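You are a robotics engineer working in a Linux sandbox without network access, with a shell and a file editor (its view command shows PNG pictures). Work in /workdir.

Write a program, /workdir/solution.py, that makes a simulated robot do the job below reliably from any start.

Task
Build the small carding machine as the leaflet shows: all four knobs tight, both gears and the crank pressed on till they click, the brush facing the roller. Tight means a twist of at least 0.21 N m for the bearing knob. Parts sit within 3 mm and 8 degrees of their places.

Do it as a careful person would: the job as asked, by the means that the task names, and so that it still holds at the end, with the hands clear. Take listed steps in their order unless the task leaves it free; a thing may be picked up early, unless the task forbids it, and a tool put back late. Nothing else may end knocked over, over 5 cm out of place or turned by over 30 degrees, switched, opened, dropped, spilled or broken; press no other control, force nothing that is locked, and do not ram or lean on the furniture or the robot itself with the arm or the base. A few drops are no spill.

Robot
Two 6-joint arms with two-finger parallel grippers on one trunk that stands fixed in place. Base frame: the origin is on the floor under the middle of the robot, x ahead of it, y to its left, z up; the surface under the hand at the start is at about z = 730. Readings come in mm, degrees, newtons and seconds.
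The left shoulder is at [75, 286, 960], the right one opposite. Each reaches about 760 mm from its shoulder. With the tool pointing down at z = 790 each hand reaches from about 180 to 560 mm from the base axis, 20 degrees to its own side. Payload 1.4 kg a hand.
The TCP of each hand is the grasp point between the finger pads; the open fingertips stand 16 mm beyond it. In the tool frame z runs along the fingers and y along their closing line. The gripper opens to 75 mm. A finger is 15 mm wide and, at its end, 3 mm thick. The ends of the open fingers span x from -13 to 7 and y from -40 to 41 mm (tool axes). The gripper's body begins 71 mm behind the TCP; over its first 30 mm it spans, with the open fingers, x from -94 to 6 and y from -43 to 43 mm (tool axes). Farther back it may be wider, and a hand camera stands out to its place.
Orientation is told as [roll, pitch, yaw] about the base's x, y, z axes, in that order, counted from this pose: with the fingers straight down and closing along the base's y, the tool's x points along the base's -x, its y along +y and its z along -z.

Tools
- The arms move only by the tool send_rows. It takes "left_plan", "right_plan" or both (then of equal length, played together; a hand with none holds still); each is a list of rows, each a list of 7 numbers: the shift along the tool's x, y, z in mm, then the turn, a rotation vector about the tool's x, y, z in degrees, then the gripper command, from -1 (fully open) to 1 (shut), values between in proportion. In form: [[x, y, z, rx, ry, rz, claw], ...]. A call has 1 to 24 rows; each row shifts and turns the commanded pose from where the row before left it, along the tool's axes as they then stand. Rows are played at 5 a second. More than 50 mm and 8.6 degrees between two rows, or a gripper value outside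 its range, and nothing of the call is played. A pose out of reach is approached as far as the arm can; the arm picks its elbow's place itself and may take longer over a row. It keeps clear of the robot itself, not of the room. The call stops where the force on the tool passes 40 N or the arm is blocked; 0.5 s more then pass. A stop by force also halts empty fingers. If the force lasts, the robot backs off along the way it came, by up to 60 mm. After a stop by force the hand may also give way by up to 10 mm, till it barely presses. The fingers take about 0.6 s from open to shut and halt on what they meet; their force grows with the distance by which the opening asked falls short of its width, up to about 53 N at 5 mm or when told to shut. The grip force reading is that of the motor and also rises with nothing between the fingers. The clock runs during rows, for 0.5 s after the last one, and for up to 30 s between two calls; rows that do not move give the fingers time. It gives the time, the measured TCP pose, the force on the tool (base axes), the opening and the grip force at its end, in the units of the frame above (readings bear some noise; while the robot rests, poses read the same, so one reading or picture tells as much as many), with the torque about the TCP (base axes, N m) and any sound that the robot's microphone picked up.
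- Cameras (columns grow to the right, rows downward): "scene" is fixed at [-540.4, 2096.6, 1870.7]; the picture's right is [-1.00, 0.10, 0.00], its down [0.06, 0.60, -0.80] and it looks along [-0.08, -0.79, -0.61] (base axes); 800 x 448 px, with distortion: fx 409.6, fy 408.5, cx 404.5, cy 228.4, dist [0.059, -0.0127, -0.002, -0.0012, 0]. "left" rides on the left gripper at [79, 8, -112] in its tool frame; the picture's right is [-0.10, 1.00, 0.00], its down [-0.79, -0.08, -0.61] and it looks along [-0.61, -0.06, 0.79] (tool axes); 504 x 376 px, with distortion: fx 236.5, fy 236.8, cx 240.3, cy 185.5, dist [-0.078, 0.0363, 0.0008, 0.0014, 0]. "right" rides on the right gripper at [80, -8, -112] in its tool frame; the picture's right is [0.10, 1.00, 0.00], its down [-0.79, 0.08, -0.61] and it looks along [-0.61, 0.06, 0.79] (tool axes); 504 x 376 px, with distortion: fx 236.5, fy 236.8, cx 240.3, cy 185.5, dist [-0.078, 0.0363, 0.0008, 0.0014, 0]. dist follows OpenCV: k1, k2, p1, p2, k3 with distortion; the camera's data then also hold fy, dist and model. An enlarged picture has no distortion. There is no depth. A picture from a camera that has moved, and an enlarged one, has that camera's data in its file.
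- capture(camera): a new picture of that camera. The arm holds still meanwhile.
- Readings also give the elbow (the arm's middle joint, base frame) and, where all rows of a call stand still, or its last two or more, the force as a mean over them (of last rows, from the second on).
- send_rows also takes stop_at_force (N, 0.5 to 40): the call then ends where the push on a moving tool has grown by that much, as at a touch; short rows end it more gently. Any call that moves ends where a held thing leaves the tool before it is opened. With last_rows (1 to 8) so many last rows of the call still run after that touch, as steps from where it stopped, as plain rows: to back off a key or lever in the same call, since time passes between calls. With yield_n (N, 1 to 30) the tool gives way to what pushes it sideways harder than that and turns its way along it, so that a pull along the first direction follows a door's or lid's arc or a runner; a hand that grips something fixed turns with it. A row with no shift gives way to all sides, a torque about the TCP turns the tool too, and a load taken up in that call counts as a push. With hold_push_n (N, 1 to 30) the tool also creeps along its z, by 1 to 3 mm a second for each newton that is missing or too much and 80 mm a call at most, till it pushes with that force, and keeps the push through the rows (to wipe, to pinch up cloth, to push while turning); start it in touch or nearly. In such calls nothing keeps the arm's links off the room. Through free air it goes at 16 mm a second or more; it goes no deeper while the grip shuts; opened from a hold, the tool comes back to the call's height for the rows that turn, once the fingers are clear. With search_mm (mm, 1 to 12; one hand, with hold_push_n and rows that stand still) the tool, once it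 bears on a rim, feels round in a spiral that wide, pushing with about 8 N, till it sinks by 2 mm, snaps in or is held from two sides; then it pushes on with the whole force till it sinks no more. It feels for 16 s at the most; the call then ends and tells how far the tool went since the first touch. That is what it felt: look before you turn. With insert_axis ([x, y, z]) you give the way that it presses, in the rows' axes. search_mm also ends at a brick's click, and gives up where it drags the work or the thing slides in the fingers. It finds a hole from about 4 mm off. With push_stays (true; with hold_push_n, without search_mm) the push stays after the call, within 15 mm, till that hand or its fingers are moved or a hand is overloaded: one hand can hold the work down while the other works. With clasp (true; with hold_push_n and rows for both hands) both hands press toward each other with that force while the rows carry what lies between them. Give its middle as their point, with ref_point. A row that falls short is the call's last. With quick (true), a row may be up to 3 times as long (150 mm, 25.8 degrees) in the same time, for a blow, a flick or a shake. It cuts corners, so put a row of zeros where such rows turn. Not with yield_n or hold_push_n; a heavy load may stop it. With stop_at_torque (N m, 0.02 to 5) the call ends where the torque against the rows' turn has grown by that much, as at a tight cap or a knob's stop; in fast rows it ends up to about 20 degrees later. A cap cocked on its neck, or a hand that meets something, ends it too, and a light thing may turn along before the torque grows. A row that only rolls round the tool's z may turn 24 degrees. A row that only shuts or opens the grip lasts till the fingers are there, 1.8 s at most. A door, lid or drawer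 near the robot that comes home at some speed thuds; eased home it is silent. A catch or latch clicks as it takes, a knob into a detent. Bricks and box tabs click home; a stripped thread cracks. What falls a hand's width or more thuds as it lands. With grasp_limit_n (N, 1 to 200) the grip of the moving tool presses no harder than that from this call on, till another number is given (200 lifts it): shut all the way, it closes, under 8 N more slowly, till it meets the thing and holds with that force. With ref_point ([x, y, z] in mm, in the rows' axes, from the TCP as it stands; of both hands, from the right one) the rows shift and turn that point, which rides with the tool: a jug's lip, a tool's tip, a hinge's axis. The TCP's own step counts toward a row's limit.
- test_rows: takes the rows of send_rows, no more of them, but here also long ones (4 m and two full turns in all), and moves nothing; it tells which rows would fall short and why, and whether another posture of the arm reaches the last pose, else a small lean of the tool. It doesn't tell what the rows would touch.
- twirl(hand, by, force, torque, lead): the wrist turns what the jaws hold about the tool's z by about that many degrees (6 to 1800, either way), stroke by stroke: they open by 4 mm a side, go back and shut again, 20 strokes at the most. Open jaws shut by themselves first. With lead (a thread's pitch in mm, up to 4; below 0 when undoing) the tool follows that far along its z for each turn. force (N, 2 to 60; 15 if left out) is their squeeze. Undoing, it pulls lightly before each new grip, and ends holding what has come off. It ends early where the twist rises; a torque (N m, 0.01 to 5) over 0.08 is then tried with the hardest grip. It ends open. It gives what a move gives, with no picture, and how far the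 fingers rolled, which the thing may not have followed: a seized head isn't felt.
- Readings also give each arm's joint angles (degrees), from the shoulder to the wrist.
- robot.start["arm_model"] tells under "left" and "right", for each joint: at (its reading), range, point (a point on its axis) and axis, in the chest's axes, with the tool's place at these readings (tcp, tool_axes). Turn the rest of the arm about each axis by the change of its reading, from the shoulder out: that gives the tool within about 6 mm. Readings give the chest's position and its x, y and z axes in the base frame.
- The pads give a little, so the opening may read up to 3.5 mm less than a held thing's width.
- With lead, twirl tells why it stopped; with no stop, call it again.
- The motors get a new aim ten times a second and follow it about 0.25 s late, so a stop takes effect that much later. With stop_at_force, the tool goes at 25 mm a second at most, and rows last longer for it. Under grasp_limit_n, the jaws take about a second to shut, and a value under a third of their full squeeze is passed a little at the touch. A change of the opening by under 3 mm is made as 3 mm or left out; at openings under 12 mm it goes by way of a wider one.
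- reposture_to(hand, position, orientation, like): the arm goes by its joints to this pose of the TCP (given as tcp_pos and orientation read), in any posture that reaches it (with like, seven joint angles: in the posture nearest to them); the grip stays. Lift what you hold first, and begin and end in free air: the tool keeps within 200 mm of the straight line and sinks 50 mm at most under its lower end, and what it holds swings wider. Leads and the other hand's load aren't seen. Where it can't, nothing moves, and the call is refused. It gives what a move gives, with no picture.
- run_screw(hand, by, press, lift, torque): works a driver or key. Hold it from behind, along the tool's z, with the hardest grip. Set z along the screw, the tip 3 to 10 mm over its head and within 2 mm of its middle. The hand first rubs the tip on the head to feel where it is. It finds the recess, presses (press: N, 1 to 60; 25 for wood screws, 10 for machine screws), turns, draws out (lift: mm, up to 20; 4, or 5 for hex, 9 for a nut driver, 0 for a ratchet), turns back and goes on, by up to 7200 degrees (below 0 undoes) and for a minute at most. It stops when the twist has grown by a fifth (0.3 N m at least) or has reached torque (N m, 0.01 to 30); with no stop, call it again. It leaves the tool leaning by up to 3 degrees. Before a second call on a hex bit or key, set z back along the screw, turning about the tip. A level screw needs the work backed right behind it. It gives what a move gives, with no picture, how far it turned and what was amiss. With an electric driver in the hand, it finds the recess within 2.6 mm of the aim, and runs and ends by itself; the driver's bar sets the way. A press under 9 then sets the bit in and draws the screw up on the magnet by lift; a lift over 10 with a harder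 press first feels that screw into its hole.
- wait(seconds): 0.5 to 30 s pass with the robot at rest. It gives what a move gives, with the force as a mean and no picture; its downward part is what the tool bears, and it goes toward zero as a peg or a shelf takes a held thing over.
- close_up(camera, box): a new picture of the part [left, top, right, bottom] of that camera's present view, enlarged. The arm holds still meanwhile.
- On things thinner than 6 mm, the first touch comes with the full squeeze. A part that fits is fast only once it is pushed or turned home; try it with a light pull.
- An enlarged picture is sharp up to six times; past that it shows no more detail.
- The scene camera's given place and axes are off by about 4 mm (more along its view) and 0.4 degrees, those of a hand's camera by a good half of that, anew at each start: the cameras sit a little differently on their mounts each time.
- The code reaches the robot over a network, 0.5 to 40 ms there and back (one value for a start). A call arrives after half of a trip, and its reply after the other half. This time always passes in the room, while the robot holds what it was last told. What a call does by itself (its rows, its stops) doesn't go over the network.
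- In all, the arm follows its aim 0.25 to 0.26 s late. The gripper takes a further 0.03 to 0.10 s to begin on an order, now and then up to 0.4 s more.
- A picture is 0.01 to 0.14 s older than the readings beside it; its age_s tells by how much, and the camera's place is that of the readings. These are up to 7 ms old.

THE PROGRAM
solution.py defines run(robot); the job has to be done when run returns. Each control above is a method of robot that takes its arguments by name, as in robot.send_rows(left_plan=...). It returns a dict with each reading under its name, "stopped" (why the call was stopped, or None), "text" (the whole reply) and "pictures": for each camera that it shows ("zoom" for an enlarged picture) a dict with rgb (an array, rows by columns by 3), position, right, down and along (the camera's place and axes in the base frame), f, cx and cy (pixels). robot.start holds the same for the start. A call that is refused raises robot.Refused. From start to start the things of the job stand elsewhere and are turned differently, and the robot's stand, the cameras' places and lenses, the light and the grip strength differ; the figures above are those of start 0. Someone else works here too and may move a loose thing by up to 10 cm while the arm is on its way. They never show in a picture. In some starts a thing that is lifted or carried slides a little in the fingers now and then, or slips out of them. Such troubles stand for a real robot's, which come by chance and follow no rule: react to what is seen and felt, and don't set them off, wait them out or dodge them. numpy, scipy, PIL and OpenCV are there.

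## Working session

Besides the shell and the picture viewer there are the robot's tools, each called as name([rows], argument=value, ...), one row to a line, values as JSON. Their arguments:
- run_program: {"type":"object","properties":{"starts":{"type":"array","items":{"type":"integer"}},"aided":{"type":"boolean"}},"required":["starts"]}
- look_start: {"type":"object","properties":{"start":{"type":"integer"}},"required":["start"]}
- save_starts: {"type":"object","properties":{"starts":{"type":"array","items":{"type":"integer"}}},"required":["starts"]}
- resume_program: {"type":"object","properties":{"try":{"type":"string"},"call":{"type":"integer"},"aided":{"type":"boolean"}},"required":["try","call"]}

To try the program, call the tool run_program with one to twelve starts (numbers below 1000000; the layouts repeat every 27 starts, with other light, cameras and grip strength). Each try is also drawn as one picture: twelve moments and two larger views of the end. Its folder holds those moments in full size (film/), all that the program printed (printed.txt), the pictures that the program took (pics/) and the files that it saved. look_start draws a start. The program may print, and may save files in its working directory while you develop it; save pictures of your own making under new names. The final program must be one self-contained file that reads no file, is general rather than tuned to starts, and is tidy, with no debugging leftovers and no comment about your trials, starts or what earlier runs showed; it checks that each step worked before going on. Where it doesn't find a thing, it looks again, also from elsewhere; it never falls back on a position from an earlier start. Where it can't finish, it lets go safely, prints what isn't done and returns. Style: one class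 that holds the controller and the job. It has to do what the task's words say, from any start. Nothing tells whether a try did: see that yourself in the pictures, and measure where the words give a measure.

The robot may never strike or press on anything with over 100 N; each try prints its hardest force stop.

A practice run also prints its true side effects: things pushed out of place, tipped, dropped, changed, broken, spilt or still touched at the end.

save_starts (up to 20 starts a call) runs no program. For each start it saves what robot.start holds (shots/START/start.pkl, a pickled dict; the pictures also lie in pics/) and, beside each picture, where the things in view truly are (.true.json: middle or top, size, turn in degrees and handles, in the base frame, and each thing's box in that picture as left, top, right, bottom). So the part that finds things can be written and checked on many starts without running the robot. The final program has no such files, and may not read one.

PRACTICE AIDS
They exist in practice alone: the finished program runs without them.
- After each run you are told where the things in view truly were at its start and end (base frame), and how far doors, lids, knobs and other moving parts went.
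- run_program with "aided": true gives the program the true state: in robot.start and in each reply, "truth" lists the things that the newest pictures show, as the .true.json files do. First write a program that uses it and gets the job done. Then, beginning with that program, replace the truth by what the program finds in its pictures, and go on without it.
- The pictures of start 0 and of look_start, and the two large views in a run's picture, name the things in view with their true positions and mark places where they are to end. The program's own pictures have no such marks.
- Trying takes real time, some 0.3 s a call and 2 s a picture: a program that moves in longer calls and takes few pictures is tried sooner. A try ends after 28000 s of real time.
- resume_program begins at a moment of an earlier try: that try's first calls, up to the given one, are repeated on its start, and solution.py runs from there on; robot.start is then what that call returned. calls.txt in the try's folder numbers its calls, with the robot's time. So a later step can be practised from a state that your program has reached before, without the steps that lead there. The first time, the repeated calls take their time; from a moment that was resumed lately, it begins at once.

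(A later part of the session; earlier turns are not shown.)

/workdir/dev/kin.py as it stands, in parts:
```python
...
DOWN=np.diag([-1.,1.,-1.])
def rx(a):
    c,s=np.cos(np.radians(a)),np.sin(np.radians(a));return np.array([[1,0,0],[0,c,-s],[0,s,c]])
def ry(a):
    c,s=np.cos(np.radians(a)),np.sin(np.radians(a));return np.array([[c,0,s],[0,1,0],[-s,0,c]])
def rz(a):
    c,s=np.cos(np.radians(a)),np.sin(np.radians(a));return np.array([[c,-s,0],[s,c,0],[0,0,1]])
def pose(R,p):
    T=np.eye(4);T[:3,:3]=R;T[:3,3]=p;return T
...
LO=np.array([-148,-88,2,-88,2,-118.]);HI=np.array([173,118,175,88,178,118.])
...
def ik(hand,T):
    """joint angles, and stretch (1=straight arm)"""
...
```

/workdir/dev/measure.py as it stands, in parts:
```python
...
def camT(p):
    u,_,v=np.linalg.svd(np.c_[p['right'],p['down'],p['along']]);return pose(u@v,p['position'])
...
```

View /workdir/pics/sheet.png

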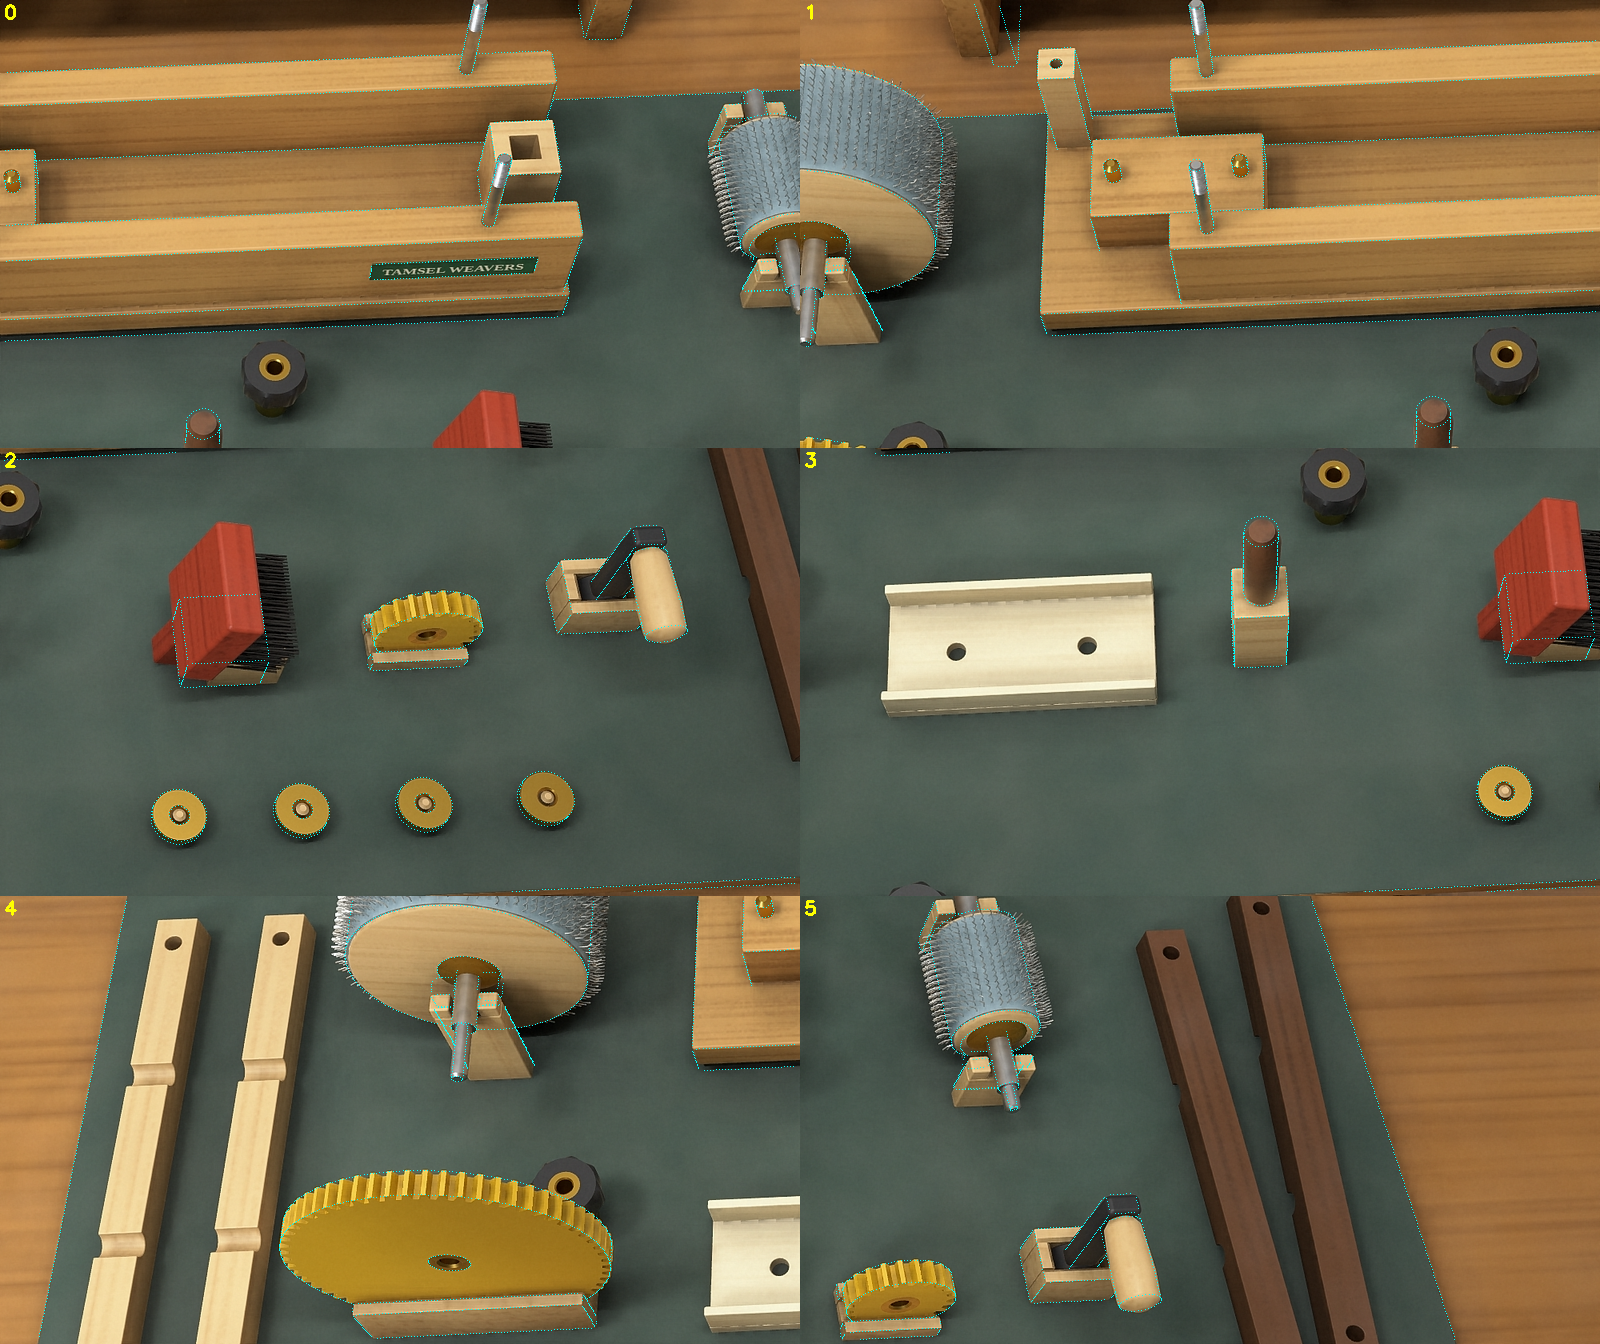

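```bash
cd /workdir/dev; cat > m3.py <<'E'
from measure import *
from scipy.optimize import least_squares
pics,prims=pickle.load(open('m2.pkl','rb'))
for h in SG:
    P=[p for p in pics if p['hand']==h and 'dist' in p]
    E=[]
    for p in P:
        tool=p['tool'].copy();M=np.linalg.inv(tool)@camT(p);T=p['T'].copy();T[0,3]-=150;Tt=T@np.linalg.inv(M)
        q=ik(h,tool)[0];p['q']=q;p['Tt']=Tt;p['M']=M
        print(h,q.round(0),'dpos',(Tt[:3,3]-tool[:3,3]).round(1),'drot',Rot.from_matrix(Tt[:3,:3]@tool[:3,:3].T).as_rotvec(degrees=True).round(1),'dq',(ik(h,Tt)[0]-q).round(1))
    def f(x):
        r=[]
        for p in P:
            T=fk(h,p['q']+x[:6])@pose(Rot.from_rotvec(x[9:12],degrees=True).as_matrix(),x[6:9])
            r+=list(T[:3,3]-p['Tt'][:3,3])+list(3*Rot.from_matrix(T[:3,:3]@p['Tt'][:3,:3].T).as_rotvec(degrees=True))
        return np.r_[r,x[6:9]/2,x[9:12]/.3]
    s=least_squares(f,np.zeros(12),loss='soft_l1');print(s.x);print(s.fun[:-6].reshape(-1,6).round(1))
print(P[0]['M'].round(4))
E
python3 m3.py
```

```text
left [43. 34. 60. 67. 96. 17.] dpos [ -8.  -10.    5.7] drot [-2.5 -2.5 -2. ] dq [ 1.5 -3.8  5.3 -5.1 -0.2 -0.4]
left [32. 34. 67. 63. 91.  2.] dpos [-5.  -7.7  6. ] drot [-2.3 -3.  -2. ] dq [ 1.1 -4.2  5.6 -5.2 -0.6 -0.8]
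left [14. 10. 99. 52. 95. 13.] dpos [-4.4 -6.2  8.7] drot [-1.  -3.9 -1.9] dq [ 1.1 -4.4  3.8 -3.5 -0.3 -0.7]
left [  4.  14.  93.  58.  76. -45.] dpos [-1.6 -1.2  7.6] drot [-1.1 -4.9 -2. ] dq [-0.3 -4.7  4.7 -4.4 -1.4 -2.1]
left [ 24. -19. 125.  55.  98.  22.] dpos [-5.4 -7.4  6.3] drot [-2.  -3.7 -2. ] dq [ 2.1 -4.6  2.2 -1.8 -0.2  0.2]
left [ 10. -10. 116.  63.  79. -49.] dpos [-1.5 -3.6  5.8] drot [-1.7 -4.7 -1.9] dq [ 0.2 -4.8  2.9 -2.7 -1.2 -1.5]
left [40. 29. 85. 60. 90.  0.] dpos [-9.4 34.1  0.1] drot [-3.7 -3.4 -1.6] dq [ -3.4 -10.8  15.3  -9.4  -1.5  -4.8]
left [-11.  10. 105.  64.  90.   9.] dpos [-0.7  1.8  2.5] drot [-0.6 -4.9 -1.6] dq [-1.  -4.4  3.9 -4.2 -1.6 -2.5]
left [ 38.  -8. 135.  48.  90.  -2.] dpos [ -6.5 -12.3   4. ] drot [-2.7 -2.7 -1.3] dq [ 3.4 -3.6  1.7 -1.8 -0.1  2.2]
[ 0.54 -2.02  2.81 -4.33 -1.1  -1.15  5.41 -2.35 -8.6  -0.31 -0.53  0.03]
[[  0.3   1.9   4.5  -0.8  -0.6   0.3]
 [ -0.2   0.5   3.8  -0.7  -0.6   0.1]
 [ -0.5  -2.5  -2.   -0.4   0.4  -0.2]
 [  0.1  -0.4  -0.8  -0.5   1.6   0.5]
 [  0.3  -0.9  -4.4   1.1   0.9   0.2]
 [  0.9   3.1  -3.2  -0.3   1.8   0.3]
 [  3.9 -39.8   7.8   1.8   2.1  -0.6]
 [  1.3  -9.7   1.9   1.9   2.3  -0.3]
 [  1.1   9.   -1.9  -1.1  -0.5  -1.6]]
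right [37. 24. 74. 62. 96. 16.] dpos [-1.4  7.7 -0.3] drot [ 2.2 -1.  -0. ] dq [ 0.5 -1.3  2.3 -3.1 -0.9  0.9]
right [27. 29. 75. 61. 89. -3.] dpos [-1.4  7.2 -0.6] drot [ 1.9 -1.3 -0.1] dq [ 0.5 -1.6  2.8 -3.2 -0.9  0.9]
right [43. 25. 87. 38. 97. 11.] dpos [-2.8  7.7  0.6] drot [ 1.9 -0.8  0.2] dq [ 0.7 -0.9  1.7 -2.6 -0.5  0.8]
right [  3.  12. 104.  43.  91.   3.] dpos [-3.3  2.1 11.5] drot [ 0.6 -1.5 -0.4] dq [ 0.1 -2.5  0.6  0.3 -0.3  0.7]
right [ 11.  13. 105.  44. 108.  43.] dpos [2.5 2.4 1.1] drot [ 1.8 -2.5 -0.2] dq [-0.3 -1.7  2.3 -3.3 -1.2  0.3]
right [  7. -11. 126.  50.  92.   7.] dpos [1.5 4.3 0.5] drot [ 1.7 -2.5 -0. ] dq [-0.  -2.1  1.9 -2.4 -1.4  0.4]
right [ -1.  -7. 123.  57.  77. -60.] dpos [-0.3  3.2  0.6] drot [ 1.2 -2.1 -0.2] dq [-0.1 -2.2  1.8 -1.9 -1.2  0.3]
right [ 23.   2. 114.  63. 105.  82.] dpos [ 1.4  3.1 -0.6] drot [ 2.  -2.4 -0.5] dq [-0.1 -2.2  2.5 -3.2 -0.9  0.5]
right [ 34.   7. 115.  57.  90.   4.] dpos [-1.9  7.5 -3.7] drot [ 2.1 -1.6 -0.6] dq [ 0.9 -1.6  2.3 -3.3 -0.8  1.5]
right [ 7. 34. 78. 73. 90.  7.] dpos [ 2.1  4.  -3.6] drot [ 1.7 -2.5 -0.5] dq [-0.1 -2.   3.4 -4.1 -1.4  0.4]
right [-19.  23.  88.  64.  90.   1.] dpos [ 2.5 -2.1 -2.2] drot [ 1.  -3.1 -0.4] dq [-1.1 -1.7  2.7 -3.6 -2.1 -0.5]
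[ 0.09 -1.36  2.38 -3.12 -0.84  0.62  0.06  1.28 -1.37 -0.3  -0.12 -0.02]
[[  1.2  -1.7   1.3   0.6  -0.4  -0.2]
 [  1.7  -1.7   1.4   0.6  -0.2  -0.3]
 [  0.7  -2.9   1.7   1.9  -0.2  -0.2]
 [  4.2   2.7 -11.6   2.2  -2.    1.2]
 [ -1.1   2.7  -1.3  -0.6   0.6   0.4]
 [ -0.4   0.4  -3.8  -0.7   1.1  -0.5]
 [  0.4   0.2  -4.   -0.1   1.1  -0.3]
 [  0.4   1.5  -2.   -1.    1.    0.3]
 [  0.3  -3.1   0.3   0.2   1.2   0.5]
 [  0.3   1.1   2.   -0.9   1.1  -0.1]
 [  1.2   5.7   0.9  -2.    1.9  -0.2]]
[[   0.1    -0.79   -0.61   79.77]
 [   1.      0.08    0.06   -8.32]
 [   0.     -0.61    0.79 -112.9 ]
 [   0.      0.      0.      1.  ]]
```

```bash
cd /workdir
cat > dev/feas.py <<'E'
from kin import *
def RZ(a): return Rot.from_euler('z',np.atleast_1d(a)[:,None],degrees=True).as_matrix()
def RY(a): return Rot.from_euler('y',np.atleast_1d(a)[:,None],degrees=True).as_matrix()
def vik(s,R,p):
    X=R[:,:,2];Y=R[:,:,1];W=p-166.3*X-44*R[:,:,0]-[60,300*s,960]
    r=np.hypot(W[:,0],W[:,1]);e=W[:,:2]/r[:,None];rad=np.c_[e,0*r];n=np.c_[-e[:,1],e[:,0],0*r]
    pitch=np.arctan2(-X[:,2],(X*rad).sum(1));yaw=np.arcsin((X*n).sum(1).clip(-1,1))
    up=rad*np.sin(pitch)[:,None]+np.outer(np.cos(pitch),[0,0,1])
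    roll=np.arctan2((Y*up).sum(1),(-R[:,:,0]*up).sum(1))
    a=r-20-74*np.cos(pitch);z=W[:,2]+74*np.sin(pitch);d=np.hypot(a,z);L1,L2=264,252.24
    q2=np.degrees(np.arctan2(a,z)-np.arccos(((L1*L1+d*d-L2*L2)/(2*L1*d)).clip(-1,1)))
    q3=np.degrees(np.arccos(((d*d-L1*L1-L2*L2)/(2*L1*L2)).clip(-1,1)))+13.76
    q=np.c_[-s*np.degrees(np.arctan2(e[:,1],e[:,0])),q2,q3,np.degrees(pitch)-q2-q3+90,90+s*np.degrees(yaw),-s*np.degrees(roll)]
    return q,516.2-d
def ok(s,R,p):
    q,m=vik(s,R,p);jm=np.minimum(q-LO,HI-q);jm[:,4]-=12
    return np.where(jm.min(1)>6,m,-99)
def best(R,P,Fr,Fp,lifts=(0,)):
    out=[]
    for s in (1,-1):
        m=np.min([ok(s,Fr@R,(P+l)@Fr.T+Fp) for l in lifts],0);out.append(m.max())
    return max(out)
def grid(*a): return [g.ravel() for g in np.meshgrid(*a)]
def barop(x,z,smax=60):
    s,t,f=grid(np.arange(-smax,smax+1,20),np.arange(-30,43,6),[90,-90]);R=RZ(f)@RY(-t)@DOWN
    return R,np.c_[x+0*s,s,z+0*s]-12*R[:,:,2],[np.zeros(3),np.array([0,0,112-z+18])]
def roundop(x,y,z,tmax=42):
    a,t=grid(np.arange(-180,180,10),np.arange(0,tmax+1,6));R=RZ(a)@RY(-t)@DOWN
    return R,np.array([x,y,z])-12*R[:,:,2],[np.zeros(3),np.array([0,0,22])]
def discop(x,y,z,r,tm=66):
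    t,f=grid(np.arange(-tm,tm+1,6),[90,-90]);R=RZ(f)@RY(-t)@DOWN
    return R,np.array([x,y,z])-(r+8)*R[:,:,2],[np.zeros(3),np.array([0,0,15])]
OPS=dict(barN=barop(-40,90),barF=barop(40,90),FR=roundop(40,-108,128),FL=roundop(40,108,128),LR=discop(0,-40,82,35,50),LG=discop(-58,40,82,45,60))
def evalf(dx,dy,mx=0,my=0,yaw=0):
    return {k:best(R,P,rz(yaw),np.array([635+dx+mx,-45+dy+my,739]),l) for k,(R,P,l) in OPS.items()}
if __name__=='__main__':
    T=pose(rz(20)@ry(-30)@rx(10)@DOWN,[500,100,850]);print(ik('left',T),vik(1,T[None,:3,:3],T[None,:3,3]))
    for dx in (-150,-100,-50,0,50):
      for dy in (0,100,200):
        f=lambda d:' '.join('%4d'%v for v in d.values())
        print('%4d %3d'%(dx,dy),list(OPS) if (dx,dy)==(-150,0) else '','|',f(evalf(dx,dy)),'| -45:',f(evalf(dx,dy,-45)),'| -75:',f(evalf(dx,dy,-75)),'| -50,y20:',f(evalf(dx,dy,-50,0,20)),'| pickLR %d'%best(*discop(630,227.5,798,35,50)[:2],np.eye(3),np.array([dx,dy,0])))
E
cd dev; python3 feas.py
```

```text
(array([ 30.64,  47.11,  68.88,  52.22, 119.4 ,  50.22]), np.float64(0.8866080843948968)) (array([[ 30.64,  47.11,  68.88,  52.23, 119.4 ,  50.22]]), array([58.5]))
-150   0 ['barN', 'barF', 'FR', 'FL', 'LR', 'LG'] |  134   57  153  122  112  172 | -45:  177  101  192  158  157  217 | -75:  205  130  217  182  187  246 | -50,y20:  191  142  161  196  129  285 | pickLR 101
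-150 100  |  135   58  117  156  116  166 | -45:  178  101  154  195  161  211 | -75:  206  130  177  220  158  241 | -50,y20:  229  167  121  234  174  314 | pickLR 97
-150 200  |  135   58  115  172  107  142 | -45:  178  101  151  212  151  184 | -75:  206  130  174  238  181  211 | -50,y20:  248  174  136  251  194  296 | pickLR 108
-100   0  |   86    9  109   79   62  134 | -45:  130   52  149  117  107  167 | -75:  158   81  175  142  137  197 | -50,y20:  151   98  117  157   88  242 | pickLR 52
-100 100  |   87    9   75  111   65  117 | -45:  130   53  113  151  111  162 | -75:  159   82  138  178  141  191 | -50,y20:  185  121   80  192  129  267 | pickLR 49
-100 200  |   87    9   73  127   57   95 | -45:  130   53  111  168  102  138 | -75:  159   82  135  195  132  165 | -50,y20:  203  127   94  208  146  254 | pickLR 58
 -50   0  |   38  -42   63   36   12   83 | -45:   81    4  104   75   57  129 | -75:  110   33  131  101   87  153 | -50,y20:  110   53   72  116   46  197 | pickLR 4
 -50 100  |   38  -44   32   66   15   67 | -45:   82    4   71  107   60  112 | -75:  111   33   97  134   91  142 | -50,y20:  140   73   38  148   83  218 | pickLR -99
 -50 200  |   38  -46   30   80    8   48 | -45:   82    4   69  122   52   91 | -75:  111   34   94  150   82  119 | -50,y20:  156   80   51  163   98  210 | pickLR 9
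   0   0  |  -16  -91   17   -7  -37   32 | -45:   33  -47   59   32    7   78 | -75:   62  -21   86   58   37  108 | -50,y20:   66    7   27   73    3  151 | pickLR -99
   0 100  |  -15  -90  -11   20  -34   17 | -45:   33  -49   28   61   10   62 | -75:   63  -19   54   89   40   92 | -50,y20:   94   26   -5  103   36  169 | pickLR -99
   0 200  |  -17  -93  -13   33  -41  -30 | -45:   34  -51   26   75    3   43 | -75:   63  -22   51  103   32   72 | -50,y20:  108   32    7  117   50  164 | pickLR -99
  50   0  |  -62  -99  -28  -52  -87  -18 | -45:  -21  -96   13  -12  -42   27 | -75:   13  -67   40   14  -12   57 | -50,y20:   22  -38  -19   29  -41  104 | pickLR -99
  50 100  |  -63  -99  -55  -26  -85  -32 | -45:  -19  -95  -15   15  -39   12 | -75:   14  -68   11   43   -9   42 | -50,y20:   46  -22  -49   58  -10  120 | pickLR -99
  50 200  |  -65  -99  -58  -14  -91  -75 | -45:  -22  -98  -17   28  -46  -35 | -75:   14  -70    8   57  -67   24 | -50,y20:   60  -15  -37   71    1  118 | pickLR -99
```

```bash
cd /workdir/dev; cat > feas2.py <<'E'
from feas import *
import feas,sys
def rectpts(x0,x1,y0,y1): return np.array([[x,y] for x in np.linspace(x0,x1,4) for y in np.linspace(y0,y1,6)])
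OB=np.vstack([rectpts(474,496,-36,-14),rectpts(470,500,-158,-128),rectpts(473,497,-251,-210),rectpts(486,512,-327,-293),rectpts(463,487,165,267),rectpts(590,676,175,280),rectpts(590,676,-317,-268),rectpts(399,421,-281,-109),np.c_[np.full(30,740),np.linspace(-250,190,30)]])
PK=rectpts(474,496,-36,-14)
def free(c,yaw,gear):
    L=(OB-c)@rz(yaw)[:2,:2];d=np.maximum(np.abs(L[:,0])-52,np.abs(L[:,1]-17.5)-167.5)
    if d.min()<7: return False
    L=(PK-c)@rz(yaw)[:2,:2]
    return not gear or (L[:,0].max()<-86)
def bar2(x,z,smax,cross):
    s,t,f=grid(np.arange(-smax,smax+1,20),np.arange(-30,49,6),[90,-90]);R=ry(-cross)@RZ(f)@RY(-t)@DOWN
    return R,np.c_[x+0*s,s,z+0*s]-12*R[:,:,2],[np.zeros(3),np.array([0,0,112-z+18])]
feas.OPS.update(FR=roundop(40,-108,128,54),FL=roundop(40,108,128,54),barF=bar2(40,90,80,0))
del feas.OPS['LR'],feas.OPS['barN']
for dx,dy in [(-100,0),(-100,150),(-50,50),(-50,200),(0,0),(0,100),(0,200),(50,0),(50,150)]:
    for gear in (1,0):
        B=[]
        for yaw in range(-20,46,5):
            for my in range(-50,61,10):
                for mx in range(-90,1,5):
                    if free(np.array([635+mx,-45+my]),yaw,gear):
                        e=evalf(dx,dy,mx,my,yaw);B.append((min(e.values()),mx,my,yaw,{k:int(v) for k,v in e.items()}));break
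        B.sort(key=lambda b:-b[0]);print(dx,dy,gear,B[0][1:])
E
python3 feas2.py
```

```text
-100 0 1 (-45, 40, 25, {'barF': 152, 'FR': 142, 'FL': 229, 'LG': 264})
-100 0 0 (-70, 30, 25, {'barF': 173, 'FR': 167, 'FL': 246, 'LG': 282})
-100 150 1 (-45, 40, 25, {'barF': 149, 'FR': 133, 'FL': 265, 'LG': 272})
-100 150 0 (-75, 30, 20, {'barF': 158, 'FR': 158, 'FL': 281, 'LG': 289})
-50 50 1 (-50, 40, 20, {'barF': 96, 'FR': 91, 'FL': 197, 'LG': 218})
-50 50 0 (-75, 30, 20, {'barF': 119, 'FR': 117, 'FL': 217, 'LG': 241})
-50 200 1 (-40, 50, 30, {'barF': 103, 'FR': 100, 'FL': 225, 'LG': 225})
-50 200 0 (-70, 30, 30, {'barF': 137, 'FR': 122, 'FL': 253, 'LG': 260})
0 0 1 (-45, 40, 25, {'barF': 58, 'FR': 51, 'FL': 142, 'LG': 171})
0 0 0 (-70, 30, 25, {'barF': 80, 'FR': 77, 'FL': 161, 'LG': 192})
0 100 1 (-50, 40, 20, {'barF': 46, 'FR': 33, 'FL': 162, 'LG': 168})
0 100 0 (-60, -10, 20, {'barF': 57, 'FR': 56, 'FL': 161, 'LG': 179})
0 200 1 (-40, 50, 30, {'barF': 58, 'FR': 53, 'FL': 178, 'LG': 179})
0 200 0 (-70, 30, 30, {'barF': 91, 'FR': 76, 'FL': 207, 'LG': 214})
50 0 1 (-45, 40, 25, {'barF': 10, 'FR': 5, 'FL': 97, 'LG': 124})
50 0 0 (-70, 30, 25, {'barF': 32, 'FR': 32, 'FL': 116, 'LG': 145})
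50 150 1 (-45, 40, 25, {'barF': 8, 'FR': -1, 'FL': 125, 'LG': 129})
50 150 0 (-70, 30, 25, {'barF': 33, 'FR': 18, 'FL': 148, 'LG': 155})
```

```bash
cd /workdir; ls; ls dev runs; wc -l dev/*.py
```

```text
dev
kin0.py
pics
runs
shots
solution.py
start0
stitch.py
tab.py
dev:
__pycache__
base.py
feas.py
feas2.py
kin.py
m1.pkl
m1.py
m2.pkl
m2.py
m3.py
measure.py
sheet.py
tri.py
truth.py

runs:
002_start1
004_start0
005_start0
006_start0
007_start4
008_start4
009_start11
009_start20
010_start11
011_start4
012_start4
013_start20
   53 dev/base.py
   41 dev/feas.py
   24 dev/feas2.py
   52 dev/kin.py
   26 dev/m1.py
   18 dev/m2.py
   18 dev/m3.py
  128 dev/measure.py
   14 dev/sheet.py
   34 dev/tri.py
   14 dev/truth.py
  422 total
```

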